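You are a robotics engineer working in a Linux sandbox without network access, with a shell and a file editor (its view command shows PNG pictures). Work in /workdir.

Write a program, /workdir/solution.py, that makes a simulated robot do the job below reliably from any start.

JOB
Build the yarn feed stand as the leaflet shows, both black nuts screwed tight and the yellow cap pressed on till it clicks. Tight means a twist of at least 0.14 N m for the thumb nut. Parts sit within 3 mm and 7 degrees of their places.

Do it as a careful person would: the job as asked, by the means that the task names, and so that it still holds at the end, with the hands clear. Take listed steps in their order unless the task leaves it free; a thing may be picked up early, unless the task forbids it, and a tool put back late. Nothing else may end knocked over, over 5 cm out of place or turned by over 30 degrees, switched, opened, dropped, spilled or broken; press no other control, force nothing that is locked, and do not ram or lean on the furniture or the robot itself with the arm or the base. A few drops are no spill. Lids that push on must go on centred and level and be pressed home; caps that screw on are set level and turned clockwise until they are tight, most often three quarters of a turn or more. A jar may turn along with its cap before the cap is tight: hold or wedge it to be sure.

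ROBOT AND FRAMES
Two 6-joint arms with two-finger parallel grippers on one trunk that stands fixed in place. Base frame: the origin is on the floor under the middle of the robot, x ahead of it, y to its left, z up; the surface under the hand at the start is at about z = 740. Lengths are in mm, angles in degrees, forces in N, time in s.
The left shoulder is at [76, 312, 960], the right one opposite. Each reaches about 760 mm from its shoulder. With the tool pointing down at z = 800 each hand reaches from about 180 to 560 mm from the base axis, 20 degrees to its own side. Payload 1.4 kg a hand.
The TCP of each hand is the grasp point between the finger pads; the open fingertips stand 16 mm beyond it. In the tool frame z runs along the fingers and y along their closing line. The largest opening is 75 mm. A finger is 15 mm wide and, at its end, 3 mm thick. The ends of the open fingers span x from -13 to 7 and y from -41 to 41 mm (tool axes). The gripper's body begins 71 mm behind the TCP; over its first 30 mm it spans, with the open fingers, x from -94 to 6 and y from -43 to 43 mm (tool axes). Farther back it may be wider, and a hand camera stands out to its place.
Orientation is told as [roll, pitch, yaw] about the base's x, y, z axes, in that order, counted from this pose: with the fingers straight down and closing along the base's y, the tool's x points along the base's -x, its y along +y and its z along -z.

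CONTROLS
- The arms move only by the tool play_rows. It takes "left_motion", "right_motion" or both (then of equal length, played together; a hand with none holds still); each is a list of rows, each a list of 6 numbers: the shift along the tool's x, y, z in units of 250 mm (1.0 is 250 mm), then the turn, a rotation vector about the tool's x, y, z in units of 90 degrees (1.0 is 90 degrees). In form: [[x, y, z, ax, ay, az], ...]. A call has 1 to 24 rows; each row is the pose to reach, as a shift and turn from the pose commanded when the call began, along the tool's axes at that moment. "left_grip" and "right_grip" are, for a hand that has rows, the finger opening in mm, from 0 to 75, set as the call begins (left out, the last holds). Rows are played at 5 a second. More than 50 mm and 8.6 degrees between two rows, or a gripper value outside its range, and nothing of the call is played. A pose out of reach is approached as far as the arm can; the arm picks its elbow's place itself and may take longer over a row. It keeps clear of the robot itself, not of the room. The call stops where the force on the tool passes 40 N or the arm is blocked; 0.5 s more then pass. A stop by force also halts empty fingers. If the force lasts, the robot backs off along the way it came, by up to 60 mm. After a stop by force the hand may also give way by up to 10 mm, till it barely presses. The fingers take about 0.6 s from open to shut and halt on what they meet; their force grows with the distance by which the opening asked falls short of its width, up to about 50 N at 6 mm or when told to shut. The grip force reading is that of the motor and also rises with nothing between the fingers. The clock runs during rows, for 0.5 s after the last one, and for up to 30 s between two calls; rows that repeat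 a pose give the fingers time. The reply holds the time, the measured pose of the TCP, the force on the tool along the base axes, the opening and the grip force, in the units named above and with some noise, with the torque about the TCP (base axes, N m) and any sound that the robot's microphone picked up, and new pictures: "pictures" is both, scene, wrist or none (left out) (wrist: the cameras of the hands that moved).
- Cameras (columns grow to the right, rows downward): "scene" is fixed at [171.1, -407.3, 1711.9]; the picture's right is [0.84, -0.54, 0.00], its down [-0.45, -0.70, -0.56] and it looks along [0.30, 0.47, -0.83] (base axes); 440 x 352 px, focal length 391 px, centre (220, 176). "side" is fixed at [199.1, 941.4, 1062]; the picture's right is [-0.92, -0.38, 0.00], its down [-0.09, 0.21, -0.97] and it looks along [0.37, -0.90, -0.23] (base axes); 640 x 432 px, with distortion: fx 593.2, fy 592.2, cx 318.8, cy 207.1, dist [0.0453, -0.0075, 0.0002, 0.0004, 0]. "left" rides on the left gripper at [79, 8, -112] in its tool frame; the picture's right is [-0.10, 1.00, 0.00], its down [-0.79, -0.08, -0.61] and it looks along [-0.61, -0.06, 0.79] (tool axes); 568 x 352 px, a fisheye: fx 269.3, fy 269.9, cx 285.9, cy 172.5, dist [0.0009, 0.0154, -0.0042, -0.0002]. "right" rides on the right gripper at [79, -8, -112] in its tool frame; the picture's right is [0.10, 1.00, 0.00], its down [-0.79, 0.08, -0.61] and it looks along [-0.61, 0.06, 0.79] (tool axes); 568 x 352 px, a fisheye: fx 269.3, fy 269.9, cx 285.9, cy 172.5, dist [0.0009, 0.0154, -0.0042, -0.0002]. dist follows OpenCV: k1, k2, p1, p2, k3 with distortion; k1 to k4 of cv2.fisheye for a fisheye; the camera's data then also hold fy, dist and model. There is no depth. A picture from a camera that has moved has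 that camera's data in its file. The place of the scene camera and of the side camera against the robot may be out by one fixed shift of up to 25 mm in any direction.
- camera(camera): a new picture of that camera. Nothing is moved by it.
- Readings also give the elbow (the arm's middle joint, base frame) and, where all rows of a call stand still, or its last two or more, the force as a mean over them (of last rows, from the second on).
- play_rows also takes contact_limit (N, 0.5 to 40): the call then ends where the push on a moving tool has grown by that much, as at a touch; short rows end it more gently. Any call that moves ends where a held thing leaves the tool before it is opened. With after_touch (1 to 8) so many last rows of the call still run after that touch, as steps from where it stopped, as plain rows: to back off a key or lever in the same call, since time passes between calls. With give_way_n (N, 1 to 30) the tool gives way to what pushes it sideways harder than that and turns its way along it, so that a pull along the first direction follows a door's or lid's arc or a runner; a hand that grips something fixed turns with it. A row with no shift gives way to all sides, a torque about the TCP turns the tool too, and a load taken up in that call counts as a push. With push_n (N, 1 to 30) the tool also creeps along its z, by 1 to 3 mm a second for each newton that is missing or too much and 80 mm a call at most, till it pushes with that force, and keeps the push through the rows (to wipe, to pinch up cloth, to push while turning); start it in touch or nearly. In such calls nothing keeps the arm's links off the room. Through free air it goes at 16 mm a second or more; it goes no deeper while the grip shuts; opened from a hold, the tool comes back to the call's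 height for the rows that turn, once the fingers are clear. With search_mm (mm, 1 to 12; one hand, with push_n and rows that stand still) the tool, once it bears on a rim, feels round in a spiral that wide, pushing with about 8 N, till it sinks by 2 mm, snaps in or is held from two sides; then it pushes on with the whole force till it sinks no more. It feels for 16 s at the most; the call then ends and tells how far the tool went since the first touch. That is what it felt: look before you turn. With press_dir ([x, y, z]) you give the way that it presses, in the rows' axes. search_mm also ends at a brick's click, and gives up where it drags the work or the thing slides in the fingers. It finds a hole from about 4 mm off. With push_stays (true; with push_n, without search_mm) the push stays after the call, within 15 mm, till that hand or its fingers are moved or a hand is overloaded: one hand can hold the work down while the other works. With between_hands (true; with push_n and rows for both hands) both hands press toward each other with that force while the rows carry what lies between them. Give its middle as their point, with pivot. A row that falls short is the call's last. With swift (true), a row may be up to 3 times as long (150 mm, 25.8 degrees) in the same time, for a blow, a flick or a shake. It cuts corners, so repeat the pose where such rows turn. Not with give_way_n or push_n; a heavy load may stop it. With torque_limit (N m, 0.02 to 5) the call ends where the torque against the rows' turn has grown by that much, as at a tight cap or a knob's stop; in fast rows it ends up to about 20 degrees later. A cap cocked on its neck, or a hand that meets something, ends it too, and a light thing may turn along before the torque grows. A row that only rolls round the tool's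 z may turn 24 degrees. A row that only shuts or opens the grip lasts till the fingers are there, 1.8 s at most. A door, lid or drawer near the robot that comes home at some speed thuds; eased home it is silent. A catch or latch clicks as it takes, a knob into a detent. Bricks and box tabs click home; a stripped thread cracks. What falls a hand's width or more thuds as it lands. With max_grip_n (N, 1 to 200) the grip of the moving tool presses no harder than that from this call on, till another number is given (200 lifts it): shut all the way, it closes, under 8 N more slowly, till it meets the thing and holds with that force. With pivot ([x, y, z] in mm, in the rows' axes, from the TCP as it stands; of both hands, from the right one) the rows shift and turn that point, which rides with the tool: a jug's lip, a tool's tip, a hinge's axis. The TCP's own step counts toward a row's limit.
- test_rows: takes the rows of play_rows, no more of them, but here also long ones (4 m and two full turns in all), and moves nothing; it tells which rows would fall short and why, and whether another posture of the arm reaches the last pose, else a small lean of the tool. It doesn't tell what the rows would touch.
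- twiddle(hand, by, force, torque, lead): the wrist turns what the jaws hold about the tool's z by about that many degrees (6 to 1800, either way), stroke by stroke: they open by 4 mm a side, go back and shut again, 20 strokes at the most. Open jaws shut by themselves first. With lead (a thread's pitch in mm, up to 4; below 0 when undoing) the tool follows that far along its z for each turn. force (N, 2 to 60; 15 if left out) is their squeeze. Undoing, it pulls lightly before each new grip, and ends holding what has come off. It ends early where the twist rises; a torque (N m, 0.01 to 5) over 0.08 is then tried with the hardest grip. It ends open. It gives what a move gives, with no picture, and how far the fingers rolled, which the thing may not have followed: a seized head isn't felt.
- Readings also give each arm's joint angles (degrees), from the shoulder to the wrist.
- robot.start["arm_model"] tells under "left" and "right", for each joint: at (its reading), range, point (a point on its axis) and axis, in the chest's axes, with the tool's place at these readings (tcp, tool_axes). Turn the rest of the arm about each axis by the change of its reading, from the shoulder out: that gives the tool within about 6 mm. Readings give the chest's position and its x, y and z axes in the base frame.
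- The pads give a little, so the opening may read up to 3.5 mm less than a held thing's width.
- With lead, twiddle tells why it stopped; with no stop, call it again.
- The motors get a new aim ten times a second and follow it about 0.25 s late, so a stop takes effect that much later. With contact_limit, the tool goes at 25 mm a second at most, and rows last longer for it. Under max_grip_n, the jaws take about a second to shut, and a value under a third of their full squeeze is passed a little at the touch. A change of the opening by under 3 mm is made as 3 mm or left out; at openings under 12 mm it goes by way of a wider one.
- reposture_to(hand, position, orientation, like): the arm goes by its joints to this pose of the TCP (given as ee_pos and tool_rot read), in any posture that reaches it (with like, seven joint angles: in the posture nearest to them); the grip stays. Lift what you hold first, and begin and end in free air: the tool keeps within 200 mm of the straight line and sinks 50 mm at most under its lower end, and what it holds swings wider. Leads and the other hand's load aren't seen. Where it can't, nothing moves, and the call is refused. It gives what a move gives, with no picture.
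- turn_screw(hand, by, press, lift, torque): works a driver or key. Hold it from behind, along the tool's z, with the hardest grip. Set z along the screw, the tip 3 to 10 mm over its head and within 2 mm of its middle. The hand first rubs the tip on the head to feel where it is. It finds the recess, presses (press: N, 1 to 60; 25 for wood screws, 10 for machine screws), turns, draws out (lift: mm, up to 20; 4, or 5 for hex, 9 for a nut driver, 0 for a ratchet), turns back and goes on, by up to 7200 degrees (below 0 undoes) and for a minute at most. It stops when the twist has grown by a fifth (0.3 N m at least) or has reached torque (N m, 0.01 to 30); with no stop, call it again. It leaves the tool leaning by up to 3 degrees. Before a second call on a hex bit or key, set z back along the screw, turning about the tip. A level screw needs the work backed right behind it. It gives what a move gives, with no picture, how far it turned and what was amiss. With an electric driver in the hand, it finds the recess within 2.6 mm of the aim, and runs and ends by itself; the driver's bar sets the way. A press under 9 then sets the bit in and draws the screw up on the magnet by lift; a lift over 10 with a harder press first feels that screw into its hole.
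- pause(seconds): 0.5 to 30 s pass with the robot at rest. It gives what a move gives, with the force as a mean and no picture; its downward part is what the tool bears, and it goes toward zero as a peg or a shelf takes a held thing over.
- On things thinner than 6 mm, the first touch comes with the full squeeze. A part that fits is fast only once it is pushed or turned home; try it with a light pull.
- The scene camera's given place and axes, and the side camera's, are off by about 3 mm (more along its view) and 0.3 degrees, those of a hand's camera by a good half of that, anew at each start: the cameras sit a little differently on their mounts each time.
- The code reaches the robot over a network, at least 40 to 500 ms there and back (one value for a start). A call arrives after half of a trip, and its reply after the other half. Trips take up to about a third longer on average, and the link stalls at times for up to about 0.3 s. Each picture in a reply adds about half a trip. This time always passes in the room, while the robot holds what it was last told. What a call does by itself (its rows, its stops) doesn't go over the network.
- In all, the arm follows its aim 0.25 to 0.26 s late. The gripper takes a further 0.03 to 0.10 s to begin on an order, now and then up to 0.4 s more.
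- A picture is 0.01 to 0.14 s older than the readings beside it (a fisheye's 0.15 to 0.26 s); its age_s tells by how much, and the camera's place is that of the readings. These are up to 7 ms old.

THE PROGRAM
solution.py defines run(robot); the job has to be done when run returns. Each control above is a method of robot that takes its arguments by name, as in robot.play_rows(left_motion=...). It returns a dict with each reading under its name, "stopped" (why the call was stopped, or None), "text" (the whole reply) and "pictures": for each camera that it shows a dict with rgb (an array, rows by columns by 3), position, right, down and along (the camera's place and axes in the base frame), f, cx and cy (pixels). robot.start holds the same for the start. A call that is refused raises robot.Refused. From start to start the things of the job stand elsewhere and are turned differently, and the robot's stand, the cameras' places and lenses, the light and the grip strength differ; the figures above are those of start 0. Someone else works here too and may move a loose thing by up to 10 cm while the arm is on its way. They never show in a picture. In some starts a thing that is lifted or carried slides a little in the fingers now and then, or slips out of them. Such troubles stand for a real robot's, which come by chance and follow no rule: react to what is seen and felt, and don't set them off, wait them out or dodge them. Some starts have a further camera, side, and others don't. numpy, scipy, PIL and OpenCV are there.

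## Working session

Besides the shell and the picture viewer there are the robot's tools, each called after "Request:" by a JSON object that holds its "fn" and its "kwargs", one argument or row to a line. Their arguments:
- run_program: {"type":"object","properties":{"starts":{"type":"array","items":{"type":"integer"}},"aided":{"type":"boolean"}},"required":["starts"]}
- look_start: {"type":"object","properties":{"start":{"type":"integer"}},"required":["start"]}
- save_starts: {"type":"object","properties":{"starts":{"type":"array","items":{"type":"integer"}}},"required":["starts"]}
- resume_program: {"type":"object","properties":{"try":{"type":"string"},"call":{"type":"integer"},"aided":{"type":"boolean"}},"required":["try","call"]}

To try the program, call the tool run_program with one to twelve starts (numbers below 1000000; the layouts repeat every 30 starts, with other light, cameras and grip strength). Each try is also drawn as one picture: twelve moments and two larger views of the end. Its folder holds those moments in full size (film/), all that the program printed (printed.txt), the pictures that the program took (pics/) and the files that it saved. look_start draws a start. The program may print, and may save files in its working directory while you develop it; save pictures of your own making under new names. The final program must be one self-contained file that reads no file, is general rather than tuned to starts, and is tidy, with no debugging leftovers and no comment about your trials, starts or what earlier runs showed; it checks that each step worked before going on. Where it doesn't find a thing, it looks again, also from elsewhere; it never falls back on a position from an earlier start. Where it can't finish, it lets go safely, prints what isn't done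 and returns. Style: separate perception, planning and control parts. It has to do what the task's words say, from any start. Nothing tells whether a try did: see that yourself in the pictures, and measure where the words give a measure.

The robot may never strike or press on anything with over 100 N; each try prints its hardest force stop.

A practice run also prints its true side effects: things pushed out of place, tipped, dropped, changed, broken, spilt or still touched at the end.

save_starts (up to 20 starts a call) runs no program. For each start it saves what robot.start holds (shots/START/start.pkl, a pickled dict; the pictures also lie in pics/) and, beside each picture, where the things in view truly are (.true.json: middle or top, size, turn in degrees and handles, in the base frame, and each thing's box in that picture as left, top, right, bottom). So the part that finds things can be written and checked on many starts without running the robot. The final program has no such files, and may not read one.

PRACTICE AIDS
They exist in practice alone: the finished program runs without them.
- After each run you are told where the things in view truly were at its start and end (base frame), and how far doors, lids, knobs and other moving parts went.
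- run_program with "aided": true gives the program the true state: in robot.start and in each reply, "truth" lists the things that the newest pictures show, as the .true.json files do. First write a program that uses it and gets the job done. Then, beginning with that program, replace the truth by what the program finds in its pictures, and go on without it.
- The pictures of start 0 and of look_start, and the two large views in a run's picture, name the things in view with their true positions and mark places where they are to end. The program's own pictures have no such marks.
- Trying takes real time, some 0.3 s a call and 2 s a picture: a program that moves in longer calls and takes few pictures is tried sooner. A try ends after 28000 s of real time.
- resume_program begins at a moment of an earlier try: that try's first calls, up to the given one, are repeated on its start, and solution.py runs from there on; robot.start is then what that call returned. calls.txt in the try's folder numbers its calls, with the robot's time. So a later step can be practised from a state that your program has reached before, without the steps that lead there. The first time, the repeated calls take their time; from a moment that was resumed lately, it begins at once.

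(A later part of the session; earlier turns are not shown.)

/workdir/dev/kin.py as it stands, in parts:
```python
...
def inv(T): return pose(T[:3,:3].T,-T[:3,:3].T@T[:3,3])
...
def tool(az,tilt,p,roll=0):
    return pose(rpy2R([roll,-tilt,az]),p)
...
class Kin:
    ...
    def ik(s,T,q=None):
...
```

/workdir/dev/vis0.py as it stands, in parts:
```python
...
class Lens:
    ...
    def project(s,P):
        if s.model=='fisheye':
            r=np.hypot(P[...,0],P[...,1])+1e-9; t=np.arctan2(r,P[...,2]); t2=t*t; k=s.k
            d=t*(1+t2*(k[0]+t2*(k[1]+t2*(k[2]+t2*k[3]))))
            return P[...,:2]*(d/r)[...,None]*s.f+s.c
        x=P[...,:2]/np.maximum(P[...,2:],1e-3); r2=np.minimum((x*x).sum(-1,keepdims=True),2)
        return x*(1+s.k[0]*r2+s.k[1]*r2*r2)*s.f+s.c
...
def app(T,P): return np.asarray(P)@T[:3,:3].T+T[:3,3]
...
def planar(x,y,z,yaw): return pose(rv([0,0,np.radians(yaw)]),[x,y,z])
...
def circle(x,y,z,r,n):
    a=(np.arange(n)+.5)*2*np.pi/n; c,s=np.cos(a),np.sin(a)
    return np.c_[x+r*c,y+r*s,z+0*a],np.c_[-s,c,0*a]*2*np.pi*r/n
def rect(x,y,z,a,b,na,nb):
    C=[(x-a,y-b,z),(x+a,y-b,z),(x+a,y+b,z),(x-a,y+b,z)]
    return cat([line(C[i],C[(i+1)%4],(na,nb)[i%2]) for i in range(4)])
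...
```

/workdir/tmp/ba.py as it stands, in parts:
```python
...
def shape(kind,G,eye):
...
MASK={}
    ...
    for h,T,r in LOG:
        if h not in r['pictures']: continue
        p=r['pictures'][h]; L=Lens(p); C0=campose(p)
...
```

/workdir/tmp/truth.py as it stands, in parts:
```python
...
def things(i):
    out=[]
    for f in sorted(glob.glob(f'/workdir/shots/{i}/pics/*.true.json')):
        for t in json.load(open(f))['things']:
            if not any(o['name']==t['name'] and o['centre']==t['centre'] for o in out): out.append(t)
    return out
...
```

```bash
cd /workdir && cat > tmp/reach.py <<'E'
from ba import *
S=pickle.load(open('shots/0/start.pkl','rb'))
K={h:Kin(S,h) for h in('left','right')}
def ok(h,az,tilt,p,roll=0):
    s=1 if h=='left' else -1
    a=np.degrees(np.arctan2(p[1]-300*s,p[0]-60))
    q0=np.radians([-a*s,50,60,60-tilt,90,0])
    q,e=K[h].ik(tool(az,tilt,p,roll),q0)
    return e<.5 and np.degrees(q[2])>28,np.degrees(q)
def mint(h,az,p,ts=range(-10,91,5)):
    r=[t for t in ts if ok(h,az,t,p)[0]]
    return (r[0],r[-1]) if r else None
for i in range(30):
    T={t['name']+('' if t['name']!='yarn cone' else 'L' if t['centre'][1]>30 else 'R'):t for t in truth.things(i)}
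    B=planar(*T['feed stand base']['centre'][:2],740,T['feed stand base']['yaw']); by=T['feed stand base']['yaw']
    g=T['guide bar']; Gp=planar(*g['centre'][:2],740,g['yaw']); m=T['square mast']
    ts=range(0,46,15)
    pk=[(o,mint('left',g['yaw'],app(Gp,[-o,0,12]),ts),mint('left',g['yaw']+180,app(Gp,[o,0,12]),ts)) for o in(25,)]
    pl=[(o,mint('left',by,app(B,[-o,35,205]),range(0,91,10))) for o in(25,60)]
    mp=[(a,mint('right',a,[*m['centre'][:2],850],range(30,91,10))) for a in(m['yaw']+90,m['yaw']+180)]
    print(i,g['centre'][:2],g['yaw'],'bar pick',pk[0][1:],'place',pl,'mast',mp,mint('right',by+90,app(B,[0,35,150]),range(20,91,10)))
E
time python3 tmp/reach.py
```

```text
0 [593.0, 416.0] -96.0 bar pick (None, (30, 45)) place [(25, (40, 90)), (60, (40, 90))] mast [(-16.0, (70, 90)), (74.0, None)] (30, 90)
1 [574.0, 415.0] -118.0 bar pick (None, (15, 45)) place [(25, (40, 90)), (60, (40, 90))] mast [(-24.0, (70, 90)), (66.0, (80, 90))] (30, 90)
2 [558.0, 423.0] -94.0 bar pick ((0, 15), (0, 45)) place [(25, (50, 90)), (60, (40, 90))] mast [(-11.0, (40, 90)), (79.0, (80, 90))] (40, 90)
3 [513.0, 423.0] -101.0 bar pick ((0, 0), (0, 45)) place [(25, (60, 90)), (60, (60, 90))] mast [(-14.0, (50, 90)), (76.0, (90, 90))] (40, 90)
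4 [545.0, 419.0] -103.0 bar pick ((0, 0), (0, 45)) place [(25, (40, 90)), (60, (40, 90))] mast [(29.0, (50, 90)), (119.0, None)] (40, 90)
5 [556.0, 377.0] -77.0 bar pick ((0, 45), (0, 30)) place [(25, (50, 90)), (60, (40, 90))] mast [(20.0, (40, 90)), (110.0, None)] (40, 90)
6 [497.0, 385.0] -106.0 bar pick ((0, 0), (0, 45)) place [(25, (50, 90)), (60, (50, 90))] mast [(2.0, (60, 90)), (92.0, None)] (40, 90)
7 [604.0, 401.0] -102.0 bar pick (None, (30, 45)) place [(25, (40, 90)), (60, (40, 90))] mast [(21.0, (40, 90)), (111.0, None)] (40, 90)
8 [607.0, 385.0] -101.0 bar pick (None, (30, 45)) place [(25, (40, 90)), (60, (40, 90))] mast [(-35.0, None), (55.0, (80, 90))] (40, 90)
9 [471.0, 426.0] -110.0 bar pick (None, (0, 45)) place [(25, (30, 90)), (60, (20, 80))] mast [(31.0, (60, 90)), (121.0, None)] (40, 90)
10 [603.0, 406.0] -71.0 bar pick (None, None) place [(25, (60, 90)), (60, (60, 80))] mast [(19.0, (70, 90)), (109.0, None)] (40, 90)
11 [590.0, 410.0] -116.0 bar pick (None, (15, 45)) place [(25, (50, 90)), (60, (40, 90))] mast [(-12.0, (70, 90)), (78.0, None)] (40, 90)
12 [590.0, 411.0] -91.0 bar pick (None, (30, 45)) place [(25, (60, 90)), (60, (70, 80))] mast [(-18.0, (70, 90)), (72.0, None)] (40, 90)
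13 [575.0, 393.0] -89.0 bar pick ((0, 0), (0, 45)) place [(25, (50, 90)), (60, (40, 90))] mast [(15.0, (40, 90)), (105.0, None)] (40, 90)
14 [496.0, 300.0] -86.0 bar pick ((0, 45), (0, 45)) place [(25, (50, 90)), (60, (40, 90))] mast [(-5.0, (50, 90)), (85.0, None)] (40, 90)
15 [461.0, 327.0] -90.0 bar pick ((0, 45), (0, 45)) place [(25, (70, 90)), (60, (80, 90))] mast [(3.0, (60, 90)), (93.0, None)] (50, 90)
16 [537.0, 385.0] -76.0 bar pick ((0, 45), (0, 45)) place [(25, (60, 90)), (60, (60, 80))] mast [(-25.0, (50, 90)), (65.0, (60, 90))] (40, 90)
17 [631.0, 406.0] -86.0 bar pick (None, None) place [(25, (60, 90)), (60, (50, 90))] mast [(-26.0, (50, 90)), (64.0, (50, 90))] (40, 90)
18 [583.0, 379.0] -65.0 bar pick ((15, 45), (0, 0)) place [(25, (40, 90)), (60, (40, 90))] mast [(-35.0, (70, 90)), (55.0, (50, 90))] (40, 90)
19 [561.0, 384.0] -83.0 bar pick ((0, 30), (0, 45)) place [(25, (40, 90)), (60, (40, 90))] mast [(-31.0, (70, 90)), (59.0, (60, 90))] (40, 90)
20 [569.0, 394.0] -96.0 bar pick ((0, 0), (0, 45)) place [(25, (60, 90)), (60, (60, 80))] mast [(-17.0, (70, 90)), (73.0, None)] (40, 90)
21 [576.0, 406.0] -85.0 bar pick ((0, 0), (0, 30)) place [(25, (50, 90)), (60, (40, 80))] mast [(-17.0, (80, 90)), (73.0, None)] (40, 90)
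22 [592.0, 383.0] -64.0 bar pick ((15, 45), None) place [(25, (40, 90)), (60, (30, 90))] mast [(-9.0, (50, 90)), (81.0, None)] (40, 90)
23 [515.0, 404.0] -101.0 bar pick ((0, 15), (0, 45)) place [(25, (60, 90)), (60, (60, 90))] mast [(9.0, (70, 90)), (99.0, None)] (50, 90)
24 [628.0, 389.0] -84.0 bar pick (None, None) place [(25, (40, 90)), (60, (40, 90))] mast [(0.0, (50, 90)), (90.0, None)] (40, 90)
25 [614.0, 413.0] -98.0 bar pick (None, (45, 45)) place [(25, (40, 90)), (60, (40, 90))] mast [(4.0, (60, 90)), (94.0, None)] (40, 90)
26 [552.0, 423.0] -107.0 bar pick (None, (0, 45)) place [(25, (80, 90)), (60, (80, 80))] mast [(0.0, (50, 90)), (90.0, None)] (50, 90)
27 [579.0, 378.0] -80.0 bar pick ((0, 15), (0, 15)) place [(25, (40, 90)), (60, (40, 90))] mast [(-21.0, (50, 90)), (69.0, (70, 90))] (40, 90)
28 [524.0, 396.0] -83.0 bar pick ((0, 45), (0, 45)) place [(25, (50, 90)), (60, (40, 90))] mast [(-2.0, (60, 90)), (88.0, None)] (40, 90)
29 [623.0, 390.0] -112.0 bar pick (None, (30, 45)) place [(25, (50, 90)), (60, (40, 90))] mast [(31.0, (50, 90)), (121.0, None)] (40, 90)
real	0m9.214s
user	0m9.353s
sys	0m0.052s
```

```bash
cd /workdir && cat > tmp/col2.py <<'E'
from ba import *
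import collections
D=collections.defaultdict(list)
def balance(rgb):
    f=cv2.GaussianBlur(rgb.astype(np.float32),(0,0),.8)+1
    r,b=f[...,0]/f[...,1],f[...,2]/f[...,1]
    g=(r>.55)&(r<.85)&(b>.68)&(b<.98)&(b>r)&(f[...,1]>45)
    t=np.median(f[g],0); return f/t*np.array([.72,1,.84],np.float32)
for fn in('ba1','bc20','bc11'):
  W,G,V=pickle.load(open(f'tmp/{fn}.pkl','rb'))
  for h,r,C in V:
    p=r['pictures'][h]; L=Lens(p); hsv=cv2.cvtColor(balance(p['rgb']),cv2.COLOR_RGB2HSV)
    lab=np.zeros((352,568),np.uint8); names=['table']; 
    items=[]
    for k,T in W:
        g=G
        if k=='feed stand base': 
            items+=[('plate',T,np.vstack([rect(x,0,z,10,74,4,8)[0] for z in(0,12.5)])) for x in range(-120,121,20)]
        elif k=='strip': items+=[('wood',T,np.vstack([rect(x,0,z,10,26,4,8)[0] for z in(0,7.5)])) for x in range(-100,101,20)]
    first=len(items)
    for k,T in W:
        if k=='square mast': items+=[('block',T,np.vstack([rect(0,0,z,35,35,6,6)[0] for z in(0,31)])),('mast',T,np.vstack([rect(0,0,z,9,9,6,6)[0] for z in(31,165)]))]
        elif k=='guide bar': items+=[('bar',T,np.vstack([rect(x,0,z,10,12,4,4)[0] for z in(0,12.5)])) for x in range(-70,71,20)]
        elif k not in('strip','feed stand base'): items.append((k+('' if k!='yarn cone' else 'B' if T[1,3]>0 else 'R'),T,shape(k,G,app(inv(T),C[:3,3]))[0]))
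    items=items[:first]+sorted(items[first:],key=lambda i:-np.linalg.norm(i[1][:3,3]-C[:3,3]))
    q=np.mgrid[300:700:4,-350:450:4].reshape(2,-1).T; u=L.project(app(inv(C),np.c_[q,np.full(len(q),740)])); lab[:]=255
    for a in u.round().astype(int): cv2.circle(lab,tuple(map(int,a)),3,0,-1)
    for n,T,P in items:
        if n not in names: names.append(n)
        Q=app(inv(C)@T,P)
        if Q[:,2].min()<10: continue
        cv2.fillConvexPoly(lab,cv2.convexHull(L.project(Q).round().astype(np.int32)),names.index(n))
    for i,n in enumerate(names):
        m=cv2.erode((lab==i).astype(np.uint8),np.ones((5,5)))*(MASK[h]==0)
        x=hsv[m>0]
        if len(x)>30: D[n].append(x[np.random.choice(len(x),200)])
for n,v in D.items():
    v=np.vstack(v); v[:,0]=(v[:,0]+60)%360-60
    print('%16s'%n,*[np.percentile(v[:,k],[3,15,50,85,97]).round(0 if k==0 else 2) for k in range(3)])
E
python3 tmp/col2.py
```

```text
           table [135. 143. 146. 147. 150.] [0.11 0.18 0.27 0.31 0.33] [0.69 0.9  1.01 1.14 1.36]
           plate [ 40.  46.  57.  81. 127.] [0.06 0.07 0.09 0.11 0.16] [0.52 0.95 1.31 1.48 1.59]
      yarn coneR [-2. -1. -1.  2. 29.] [0.43 0.73 0.8  0.83 0.86] [0.35 0.47 0.64 0.79 0.96]
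           block [32. 34. 39. 45. 49.] [0.38 0.43 0.49 0.54 0.59] [0.34 0.4  0.64 1.25 1.38]
            mast [ 30.  34.  62. 121. 147.] [0.09 0.11 0.19 0.43 0.51] [0.43 0.55 0.69 0.78 0.86]
       cone seat [18. 19. 21. 23. 30.] [0.36 0.65 0.78 0.84 0.88] [0.46 0.83 1.6  1.72 1.82]
      yarn coneB [ 36. 221. 224. 225. 227.] [0.13 0.62 0.76 0.81 0.84] [0.35 0.43 0.62 0.84 1.06]
             bar [175. 191. 201. 204. 205.] [0.1  0.27 0.32 0.37 0.48] [0.28 0.77 1.07 1.18 1.36]
            wood [28. 32. 35. 39. 44.] [0.21 0.3  0.35 0.45 0.52] [0.38 0.84 1.23 1.42 1.58]
    brass weight [31. 35. 39. 44. 50.] [0.14 0.45 0.67 0.85 0.92] [0.51 0.67 1.02 1.68 2.22]
    tension disc [ 16.  34.  64. 146. 213.] [0.   0.01 0.04 0.19 0.35] [0.6  0.81 1.61 1.98 2.35]
        mast cap [44. 46. 49. 53. 56.] [0.52 0.67 0.8  0.87 0.9 ] [0.34 0.46 0.91 1.48 1.71]
       thumb nut [  8.  26.  45. 137. 218.] [0.01 0.02 0.06 0.36 0.55] [0.09 0.14 0.37 0.67 0.94]
        wax ring [-11. -10.  -8.  -2.   5.] [0.27 0.3  0.34 0.43 0.5 ] [0.46 0.67 1.3  1.57 1.67]
```

```bash
cd /workdir; ls; ls dev tmp runs; cat dev/kin.py; cat dev/vis0.py
```

```text
dev
pics
runs
shots
solution.py
start0
tmp
dev:
crop.py
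exp1.py
exp2.py
exp3.py
exp4.py
kin.py
mont.py
vis0.py

runs:
003_start0
004_start0
005_start0
006_start11
006_start20

tmp:
a1.py
a2.py
a3.py
a4.py
a5.py
a6.py
ba.py
ba0.pkl
ba1.pkl
ba2.py
ba3.py
ba4.py
bb11.pkl
bb20.pkl
bc11.pkl
bc20.pkl
c.png
col.py
col2.py
f1.py
f2.py
gm.py
leaf.png
m.png
mask_left.png
mask_right.png
mean_left.png
mean_right.png
o11.txt
o20.txt
ov0.png
ov1.png
ov10.png
ov11.png
ov11_0.png
ov11_1.png
ov11_10.png
ov11_11.png
ov11_12.png
ov11_13.png
ov11_14.png
ov11_15.png
ov11_16.png
ov11_17.png
ov11_18.png
ov11_19.png
ov11_2.png
ov11_20.png
ov11_21.png
ov11_22.png
ov11_23.png
ov11_24.png
ov11_25.png
ov11_26.png
ov11_27.png
ov11_28.png
ov11_29.png
ov11_3.png
ov11_30.png
ov11_31.png
ov11_32.png
ov11_33.png
ov11_34.png
ov11_35.png
ov11_36.png
ov11_37.png
ov11_4.png
ov11_5.png
ov11_6.png
ov11_7.png
ov11_8.png
ov11_9.png
ov12.png
ov13.png
ov14.png
ov15.png
ov16.png
ov17.png
ov18.png
ov19.png
ov2.png
ov20.png
ov20_0.png
ov20_1.png
ov20_10.png
ov20_11.png
ov20_12.png
ov20_13.png
ov20_14.png
ov20_15.png
ov20_16.png
ov20_17.png
ov20_18.png
ov20_19.png
ov20_2.png
ov20_20.png
ov20_21.png
ov20_22.png
ov20_23.png
ov20_24.png
ov20_25.png
ov20_26.png
ov20_27.png
ov20_28.png
ov20_29.png
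ov20_3.png
ov20_30.png
ov20_31.png
ov20_32.png
ov20_33.png
ov20_34.png
ov20_35.png
ov20_36.png
ov20_37.png
ov20_4.png
ov20_5.png
ov20_6.png
ov20_7.png
ov20_8.png
ov20_9.png
ov21.png
ov22.png
ov23.png
ov24.png
ov25.png
ov3.png
ov4.png
ov5.png
ov6.png
ov7.png
ov8.png
ov9.png
reach.py
sc0.png
sc1.png
sc2.png
sd0.png
sd1.png
sd2.png
sd3.png
truth.py
import numpy as np
from scipy.spatial.transform import Rotation as Rot
R0=np.diag([-1.,1.,-1.])
def rv(v): return Rot.from_rotvec(v).as_matrix()
def logr(R): return Rot.from_matrix(R).as_rotvec()
def pose(R,p):
    T=np.eye(4); T[:3,:3]=R; T[:3,3]=p; return T
def inv(T): return pose(T[:3,:3].T,-T[:3,:3].T@T[:3,3])
def rpy2R(r): return Rot.from_euler('xyz',r,degrees=True).as_matrix()@R0
def R2rpy(R): return Rot.from_matrix(R@R0).as_euler('xyz',degrees=True)
def tool(az,tilt,p,roll=0):
    return pose(rpy2R([roll,-tilt,az]),p)
def read(r,h): return pose(rpy2R(r[h+'_tool_rot']),r[h+'_ee_pos'])
class Kin:
    def __init__(s,start,h):
        m=start['arm_model'][h]; k=[0,1,3,4,5,6]; s.k=k
        C=np.array(start['chest axes']).T; c=np.array(start['chest position'])
        s.at=np.radians(np.array(m['at'])[k]); s.rng=np.radians(np.array(m['range'])[k])
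        s.pt=np.array(m['point'])[k]@C.T+c; ax=np.array(m['axis'])[k]@C.T; s.ax=ax/np.linalg.norm(ax,axis=1)[:,None]
        s.T0=pose(Rot.from_matrix(C@np.array(m['tool_axes']).T).as_matrix(),C@np.array(m['tcp'])+c)
    def fk(s,q,full=False):
        T=np.eye(4); P=[];A=[]
        for i in range(6):
            P.append(T[:3,:3]@s.pt[i]+T[:3,3]); A.append(T[:3,:3]@s.ax[i])
            R=rv(s.ax[i]*(q[i]-s.at[i])); T=T@pose(R,s.pt[i]-R@s.pt[i])
        T=T@s.T0
        return (T,np.array(P),np.array(A)) if full else T
    def jac(s,q):
        T,P,A=s.fk(q,True)
        return T,np.vstack([np.cross(A,T[:3,3]-P).T,A.T])
    def ik(s,T,q=None):
        q=(s.at if q is None else q).copy()
        for i in range(60):
            F,J=s.jac(q); e=np.r_[T[:3,3]-F[:3,3],200*logr(T[:3,:3]@F[:3,:3].T)]
            if np.linalg.norm(e)<.02: break
            J[3:]*=200
            d=np.linalg.solve(J.T@J+25*np.eye(6),J.T@e); d*=min(1,.3/abs(d).max())
            q=np.clip(q+d,s.rng[:,0],s.rng[:,1])
        return q,np.linalg.norm(e)
def rows_to(A,B,step=40,ang=7):
    D=inv(A)@B; w=logr(D[:3,:3]); t=D[:3,3]
    n=int(max(1,np.ceil(np.linalg.norm(t)/step),np.ceil(np.degrees(np.linalg.norm(w))/ang)))
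    return [list(map(float,np.r_[t*(i+1)/n/250,w*(i+1)/n/(np.pi/2)])) for i in range(n)]
import cv2, numpy as np
from kin import *
class Lens:
    def __init__(s,p):
        s.f=np.array([p['f'],p.get('fy',p['f'])]); s.c=np.array([p['cx'],p['cy']]); s.model=p.get('model'); s.k=np.array(p.get('dist',np.zeros(5)))
    def project(s,P):
        if s.model=='fisheye':
            r=np.hypot(P[...,0],P[...,1])+1e-9; t=np.arctan2(r,P[...,2]); t2=t*t; k=s.k
            d=t*(1+t2*(k[0]+t2*(k[1]+t2*(k[2]+t2*k[3]))))
            return P[...,:2]*(d/r)[...,None]*s.f+s.c
        x=P[...,:2]/np.maximum(P[...,2:],1e-3); r2=np.minimum((x*x).sum(-1,keepdims=True),2)
        return x*(1+s.k[0]*r2+s.k[1]*r2*r2)*s.f+s.c
    def ray(s,uv):
        x=(np.asarray(uv,float)-s.c)/s.f; d=np.linalg.norm(x,axis=-1,keepdims=True)+1e-9; t=d.copy(); k=s.k
        for i in range(8):
            t2=t*t
            t=d/(1+t2*(k[0]+t2*(k[1]+t2*(k[2]+t2*k[3])))) if s.model=='fisheye' else d/(1+k[0]*t2+k[1]*t2*t2)
        if s.model!='fisheye': t=np.arctan(t)
        return np.concatenate([x/d*np.sin(t),np.cos(t)],-1)
def campose(p): return pose(Rot.from_matrix(np.c_[p['right'],p['down'],p['along']]).as_matrix(),p['position'])
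def app(T,P): return np.asarray(P)@T[:3,:3].T+T[:3,3]
def twist(x): return pose(rv(x[3:]),x[:3])
def planar(x,y,z,yaw): return pose(rv([0,0,np.radians(yaw)]),[x,y,z])
def line(a,b,n):
    a,b=np.array(a,float),np.array(b,float); t=(np.arange(n)+.5)/n
    return a+t[:,None]*(b-a),np.tile((b-a)/n,(n,1))
def circle(x,y,z,r,n):
    a=(np.arange(n)+.5)*2*np.pi/n; c,s=np.cos(a),np.sin(a)
    return np.c_[x+r*c,y+r*s,z+0*a],np.c_[-s,c,0*a]*2*np.pi*r/n
def rect(x,y,z,a,b,na,nb):
    C=[(x-a,y-b,z),(x+a,y-b,z),(x+a,y+b,z),(x-a,y+b,z)]
    return cat([line(C[i],C[(i+1)%4],(na,nb)[i%2]) for i in range(4)])
def cat(L): return np.vstack([l[0] for l in L]),np.vstack([l[1] for l in L])
def boxplanes(x,y,a,b,z0,z1): return np.array([[1,0,0,x+a],[-1,0,0,a-x],[0,1,0,y+b],[0,-1,0,b-y],[0,0,1,z1],[0,0,-1,-z0]],float)
def drumplanes(x,y,z0,z1,r0,r1,n=16):
    a=np.arange(n)*2*np.pi/n; c,s=np.cos(a),np.sin(a); k=(r0-r1)/(z1-z0); f=np.cos(np.pi/n)
    return np.vstack([np.c_[c,s,k*f+0*a,c*x+s*y+(r0+k*z0)*f],[[0,0,1,z1],[0,0,-1,-z0]]])
def flanks(x,y,z0,z1,r0,r1,eye,n):
    d=np.hypot(eye[0]-x,eye[1]-y); r=r0+(r1-r0)*(eye[2]-z0)/(z1-z0)
    a0=np.arctan2(eye[1]-y,eye[0]-x); b=np.arccos(np.clip(r/d,-1,1))
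    return cat([line((x+r0*np.cos(a),y+r0*np.sin(a),z0),(x+r1*np.cos(a),y+r1*np.sin(a),z1),n) for a in(a0-b,a0+b)])
def hidden(P,eye,planes):
    D=eye-P; L=np.linalg.norm(D,axis=1,keepdims=True); D=D/L
    den=D@planes[:,:3].T; num=planes[:,3]-P@planes[:,:3].T
    t=num/np.where(abs(den)<1e-9,1e-9,den)
    enter=np.where(den<-1e-9,t,-np.inf).max(1); leave=np.where(den>=-1e-9,t,np.inf).min(1)
    return (leave-np.maximum(enter,0)>.3)&(enter<L[:,0])
def find_edges(img,uv,nrm,R,sig):
    s=np.arange(-R-1,R+1.01,.5); tang=nrm[:,::-1]*[1,-1]; prof=0
    for o in(-1,0,1):
        G=(uv[:,None]+s[None,:,None]*nrm[:,None]+o*tang[:,None]).astype(np.float32)
        prof=prof+cv2.remap(img,G[...,0],G[...,1],cv2.INTER_CUBIC)/3
    g=np.linalg.norm(prof[:,2:]-prof[:,:-2],axis=2); s=s[1:-1]
    pk=(g[:,1:-1]>=g[:,:-2])&(g[:,1:-1]>g[:,2:])
    sc=np.where(pk,np.sqrt(g[:,1:-1])*np.exp(-.5*(s[1:-1]/sig)**2),0); k=sc.argmax(1)+1; i=np.arange(len(uv))
    a,b,c=g[i,k-1],g[i,k],g[i,k+1]
    return s[k]+.25*(a-c)/np.minimum(a-2*b+c,-1e-6),np.where(sc.max(1)>0,b,0)
```

```bash
cd /workdir; cat dev/exp4.py; cat tmp/truth.py; cat tmp/ba.py
```

```text
import pickle,os,sys
np.set_printoptions(precision=2,suppress=True,linewidth=200)
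LOG=[]
def run(robot):
    S=robot.start
    K={h:Kin(S,h) for h in('left','right')}
    cmd={h:read(S,h) for h in K}
    def path(h,qs,**k):
        Ts=[K[h].fk(q) for q in qs]
        rows=[rows_to(cmd[h],T,1e3,1e3)[0] for T in Ts]
        r=robot.play_rows(**{h+'_motion':rows},**k); cmd[h]=Ts[-1]; return r
    def go(h,T,hold=1,**k):
        rows=rows_to(cmd[h],T); rows+=[rows[-1]]*hold
        r=robot.play_rows(**{h+'_motion':rows},**k); cmd[h]=T; return r
    def snap(h,tag,**k):
        r=robot.play_rows(**{h+'_motion':[[0.]*6]*3},pictures='wrist',**k); LOG.append((tag,h,cmd[h],r)); return r
    qof=lambda r,h: np.radians(np.array(r[h+'_joint angles'])[K[h].k])
    for h,s in(('left',1),('right',-1)):
        home=cmd[h]
        for T0 in(tool(-28*s,15,[470,30+40*s,870]),tool(-32*s,45,[560,30-20*s,870])):
            q0,e=K[h].ik(T0); go(h,T0); snap(h,'go')
            for sg in(1,-1):
                d=np.radians([2,2,2,3,2,2])*sg
                r=path(h,[q0-d*.5,q0-d,q0-d,q0-d*.67,q0-d*.33,q0,q0,q0]); r=snap(h,'app%d'%sg)
                qn=qof(r,h); path(h,[qn]*2); snap(h,'relax')
            q=qn.copy(); q[1]+=np.radians(3); path(h,[q]*2); snap(h,'sh')
        for az,tl,p in((0,5,[400,30+200*s,860]),(0,5,[330,30+200*s,830]),(0,25,[560,30+250*s,900]),(-10*s,35,[560,30+150*s,960]),(-35*s,35,[500,30,980]),(10*s,15,[450,30+150*s,900])):
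            go(h,tool(az,tl,p)); snap(h,'pose')
        go(h,tool(0,0,[250,30+250*s,850]))
        for g in(50,25,0,75): snap(h,'grip',**{h+'_grip':g}) if 0 else (robot.play_rows(**{h+'_motion':[[0.]*6]*3,h+'_grip':g}),snap(h,'grip'))
        go(h,home)
    pickle.dump((S,LOG),open('log.pkl','wb'))
import json,glob,pickle,numpy as np
def things(i):
    out=[]
    for f in sorted(glob.glob(f'/workdir/shots/{i}/pics/*.true.json')):
        for t in json.load(open(f))['things']:
            if not any(o['name']==t['name'] and o['centre']==t['centre'] for o in out): out.append(t)
    return out
if __name__=='__main__':
    import collections
    D=collections.defaultdict(list)
    for i in range(30):
        T=things(i)
        b=[t for t in T if t['name']=='feed stand base'][0]
        for t in T:
            side='' if t['name'] in('feed stand base','square mast','guide bar','mast cap') else ('L' if t['centre'][1]>b['centre'][1] else 'R')
            D[t['name']+side].append(t['centre']+[t['yaw']]+t['size']+t['foot_top_z'])
        print(i,len(T),b['centre'],b['yaw'],[ (t['name'][:6],t['centre'][:2],t['yaw']) for t in T if t['name'] in('square mast','guide bar','yarn cone','mast cap')])
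    np.set_printoptions(suppress=True,linewidth=200)
    for k,v in D.items():
        v=np.array(v); print(k,len(v)); print('  ',v.min(0)); print('  ',v.max(0))
import sys; sys.path.insert(0,'dev'); sys.path.insert(0,'tmp')
from vis0 import *
import pickle,truth
np.set_printoptions(precision=2,suppress=True,linewidth=200)
G=dict(pa=130,pb=75,pt=10,px=45,py=-35,cr=10.5,ch=22,sr=4,sh=53,tr=3,th=65,nx=95,ny=35,nr=4,nh=77,nt=79,ntr=2.5,ky=35,ka=17,kh=40,ki=9.5,
 lx=90,ly=-55,la=25,lb=6,
 dr=17,dh=9,di=4.5,wr=15,wh=12,wi=4.5,br=13,bh=10,bi=4.5,ur=13,uh=12,ui=3.2,er=27,eh=11,ei=4.5,
 sa=110,sb=24,st=8,ga=105,gb=12,gh=13,gi=5.5,gx=92,gr=7,gs=3,
 c0=27,c1=18,cz=82,ct=9.5,ctz=90,ci=4.7,q0=11,qz=12,q1=8.5,qt=17,
 ma=9,mz=160,mb=5,mt=173,mp=3,mh=183,ha=35,hb=35,hh=35,hi=9.5)
def shape(kind,G,eye):
    g=type('g',(),G); E=[];V=[]
    def box(x,y,a,b,z0,z1,na=12,nb=12,nz=4,bottom=True):
        E.append(rect(x,y,z1,a,b,na,nb))
        if bottom: E.append(rect(x,y,z0,a,b,na,nb))
        for i in(-1,1):
            for j in(-1,1): E.append(line((x+i*a,y+j*b,z0),(x+i*a,y+j*b,z1),nz))
        V.append(boxplanes(x,y,a,b,z0,z1))
    def drum(x,y,z0,z1,r0,r1=None,n=24,nz=4,bottom=True,top=True):
        r1=r0 if r1 is None else r1
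        if top: E.append(circle(x,y,z1,r1,n))
        if bottom: E.append(circle(x,y,z0,r0,n))
        E.append(flanks(x,y,z0,z1,r0,r1,eye,nz)); V.append(drumplanes(x,y,z0,z1,r0,r1))
    if kind=='feed stand base':
        box(0,0,g.pa,g.pb,0,g.pt,52,30,2)
        for s in(-1,1):
            drum(s*g.px,g.py,g.pt,g.ch,g.cr); drum(s*g.px,g.py,g.ch,g.sh,g.sr,n=12,nz=10,bottom=False); drum(s*g.px,g.py,g.sh,g.th,g.tr,n=12,bottom=False)
            drum(s*g.nx,g.ny,g.pt,g.nh,g.nr,n=12,nz=20,top=False); drum(s*g.nx,g.ny,g.nh,g.nt,g.nr,g.ntr,n=12,nz=1,bottom=False)
        box(0,g.ky,g.ka,g.ka,g.pt,g.kh,10,10,8); E.append(rect(0,g.ky,g.kh,g.ki,g.ki,6,6)); E.append(rect(g.lx,g.ly,g.pt,g.la,g.lb,12,4))
    elif kind in R:
        k=R[kind]; drum(0,0,0,G[k+'h'],G[k+'r'],n=40); E.append(circle(0,0,G[k+'h'],G[k+'i'],16))
    elif kind=='strip': box(0,0,g.sa,g.sb,0,g.st,44,10,2)
    elif kind=='guide bar':
        box(0,0,g.ga,g.gb,0,g.gh,42,6,3); E.append(rect(0,0,g.gh,g.gi,g.gi,4,4))
        for s in(-1,1): E.append(circle(s*g.gx,0,g.gh,g.gr,16)); E.append(circle(s*g.gx,0,g.gh,g.gs,8))
    elif kind=='yarn cone':
        drum(0,0,0,g.cz,g.c0,g.c1,n=36,nz=20); drum(0,0,g.cz,g.ctz,g.ct,nz=3); E.append(circle(0,0,g.ctz,g.ci,12))
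    elif kind=='mast cap':
        drum(0,0,0,g.qz,g.q0); drum(0,0,g.qz,g.qt,g.q0,g.q1,bottom=False,nz=2)
    elif kind=='square mast':
        box(0,0,g.ma,g.ma,6,6+g.mz,4,4,30,bottom=False); box(0,0,g.mb,g.mb,6+g.mz,6+g.mt,3,3,4,bottom=False); drum(0,0,6+g.mt,6+g.mh,g.mp,n=8,nz=3,bottom=False)
        box(0,0,g.ha,g.hb,0,g.hh,14,14,7)
    return (*cat(E),V)
R={'tension disc':'d','wax ring':'w','brass weight':'b','thumb nut':'u','cone seat':'e'}
def world(i):
    T=truth.things(i); W=[]
    for t in T: W.append([t['name'],planar(*t['centre'][:2],748 if t['foot_top_z'][0]==748 else 740,t['yaw'])])
    for sgn in(-1,1):
        P=sorted([t for t in T if t['foot_top_z'][0]==748],key=lambda t:sgn*t['centre'][1])[:4]
        c=np.mean([t['centre'] for t in P],0); W.append(['strip',planar(c[0],c[1],740,P[0]['yaw'])])
    return W
MASK={}
for h in('left','right'):
    m=np.zeros((352,568),np.uint8)
    poly=np.array([(217,142),(226,155),(229,290),(292,290),(293,261),(360,256),(350,140),(356,128),(385,158),(450,215),(468,255),(425,352),(170,352),(170,300),(124,258),(135,235)])
    if h=='right': poly[:,0]=571-poly[:,0]
    cv2.fillPoly(m,[poly],1); yy,xx=np.mgrid[:352,:568]; m[np.hypot(xx-286,yy-172.5)>292]=1; m[:2]=1;m[-2:]=1;m[:,:2]=1;m[:,-2:]=1
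    MASK[h]=cv2.dilate(m,np.ones((7,7),np.uint8))
def visible(W,G,C,L,h):
    out=[]; sh=[shape(k,G,app(inv(T),C[:3,3])) for k,T in W]
    for (k,T),(P,D,V) in zip(W,sh):
        Pw=app(T,P); uv=L.project(app(inv(C),Pw)); u=np.clip(uv.round().astype(int),0,[567,351]); ok=MASK[h][u[:,1],u[:,0]]==0
        for (k2,T2),(_,_,V2) in zip(W,sh):
            for v in V2:
                if ok.any(): ok[ok]=~hidden(app(inv(T2),Pw[ok]),app(inv(T2),C[:3,3]),v)
        out.append((np.nonzero(ok)[0],Pw[ok],D[ok]@T[:3,:3].T))
    return out
def normals(L,C,P,D):
    uv=L.project(app(inv(C),P)); t=(L.project(app(inv(C),P+D*.01))-uv)*100; l=np.linalg.norm(t,axis=1)+1e-9
    return uv,t[:,::-1]*[1,-1]/l[:,None],l
def coarse(W,G,C,L,h,img):
    vis=visible(W,G,C,L,h); P=np.vstack([v[1] for v in vis]); D=np.vstack([v[2] for v in vis]); uv,n,l=normals(L,C,P,D); w=np.minimum(l,4)
    x=np.zeros(6); Pc=app(inv(C),P); rng=np.random.default_rng(0)
    for sg,sr,st,N in((3,3.5,5,6000),(2,1,4,3000),(1.5,.4,2,2000)):
        f=cv2.GaussianBlur(np.log(img+15),(0,0),sg); f=np.dstack([f[...,0]-f[...,1],f[...,2]-f[...,1],f[...,1]*.3])
        gx=cv2.Sobel(f,cv2.CV_32F,1,0)*sg; gy=cv2.Sobel(f,cv2.CV_32F,0,1)*sg; gx[MASK[h]>0]=0; gy[MASK[h]>0]=0
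        A,B,Cc=(gx*gx).sum(2),(gx*gy).sum(2),(gy*gy).sum(2)
        X=x+rng.normal(size=(N,6))*np.r_[[st]*3,[np.radians(sr)]*3]; X[0]=x; k=slice(None,None,3)
        Q=np.einsum('nij,pj->npi',rv(X[:,3:]),Pc[k])+X[:,None,:3]; u=np.clip(L.project(Q).round().astype(int),0,[567,351]); I=(u[...,1],u[...,0]); nn=n[k]
        e=np.sqrt(np.maximum(A[I]*nn[:,0]**2+2*B[I]*nn[:,0]*nn[:,1]+Cc[I]*nn[:,1]**2,0))
        x=X[(np.minimum(e,1)*w[k]).sum(1).argmax()]
    return C@inv(twist(x))
def draw(W,G,C,L,h,rgb,s=3):
    im=cv2.resize(rgb[:,:,::-1],None,fx=s,fy=s,interpolation=cv2.INTER_CUBIC)
    for _,P,D in visible(W,G,C,L,h):
        for u in L.project(app(inv(C),P)): cv2.circle(im,tuple(((u+.5)*s-.5).round().astype(int)),1,(0,255,255),-1)
    return im[::-1,::-1]
if __name__=='__main__':
    S,LOG=pickle.load(open('runs/003_start0/log.pkl','rb'))
    W=world(0); V=[]
    for h,T,r in LOG:
        if h not in r['pictures']: continue
        p=r['pictures'][h]; L=Lens(p); C0=campose(p)
        if sum(len(v[0]) for v in visible(W,G,C0,L,h))<200: continue
        C=coarse(W,G,C0,L,h,p['rgb'].astype(np.float32))
        print(len(V),h,C[:3,3]-C0[:3,3],np.degrees(logr(C[:3,:3]@C0[:3,:3].T)))
        V.append([h,r,C]); cv2.imwrite(f'tmp/ov{len(V)-1}.png',draw(W,G,C,L,h,p['rgb']))
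    pickle.dump((W,G,V),open('tmp/ba0.pkl','wb'))
```

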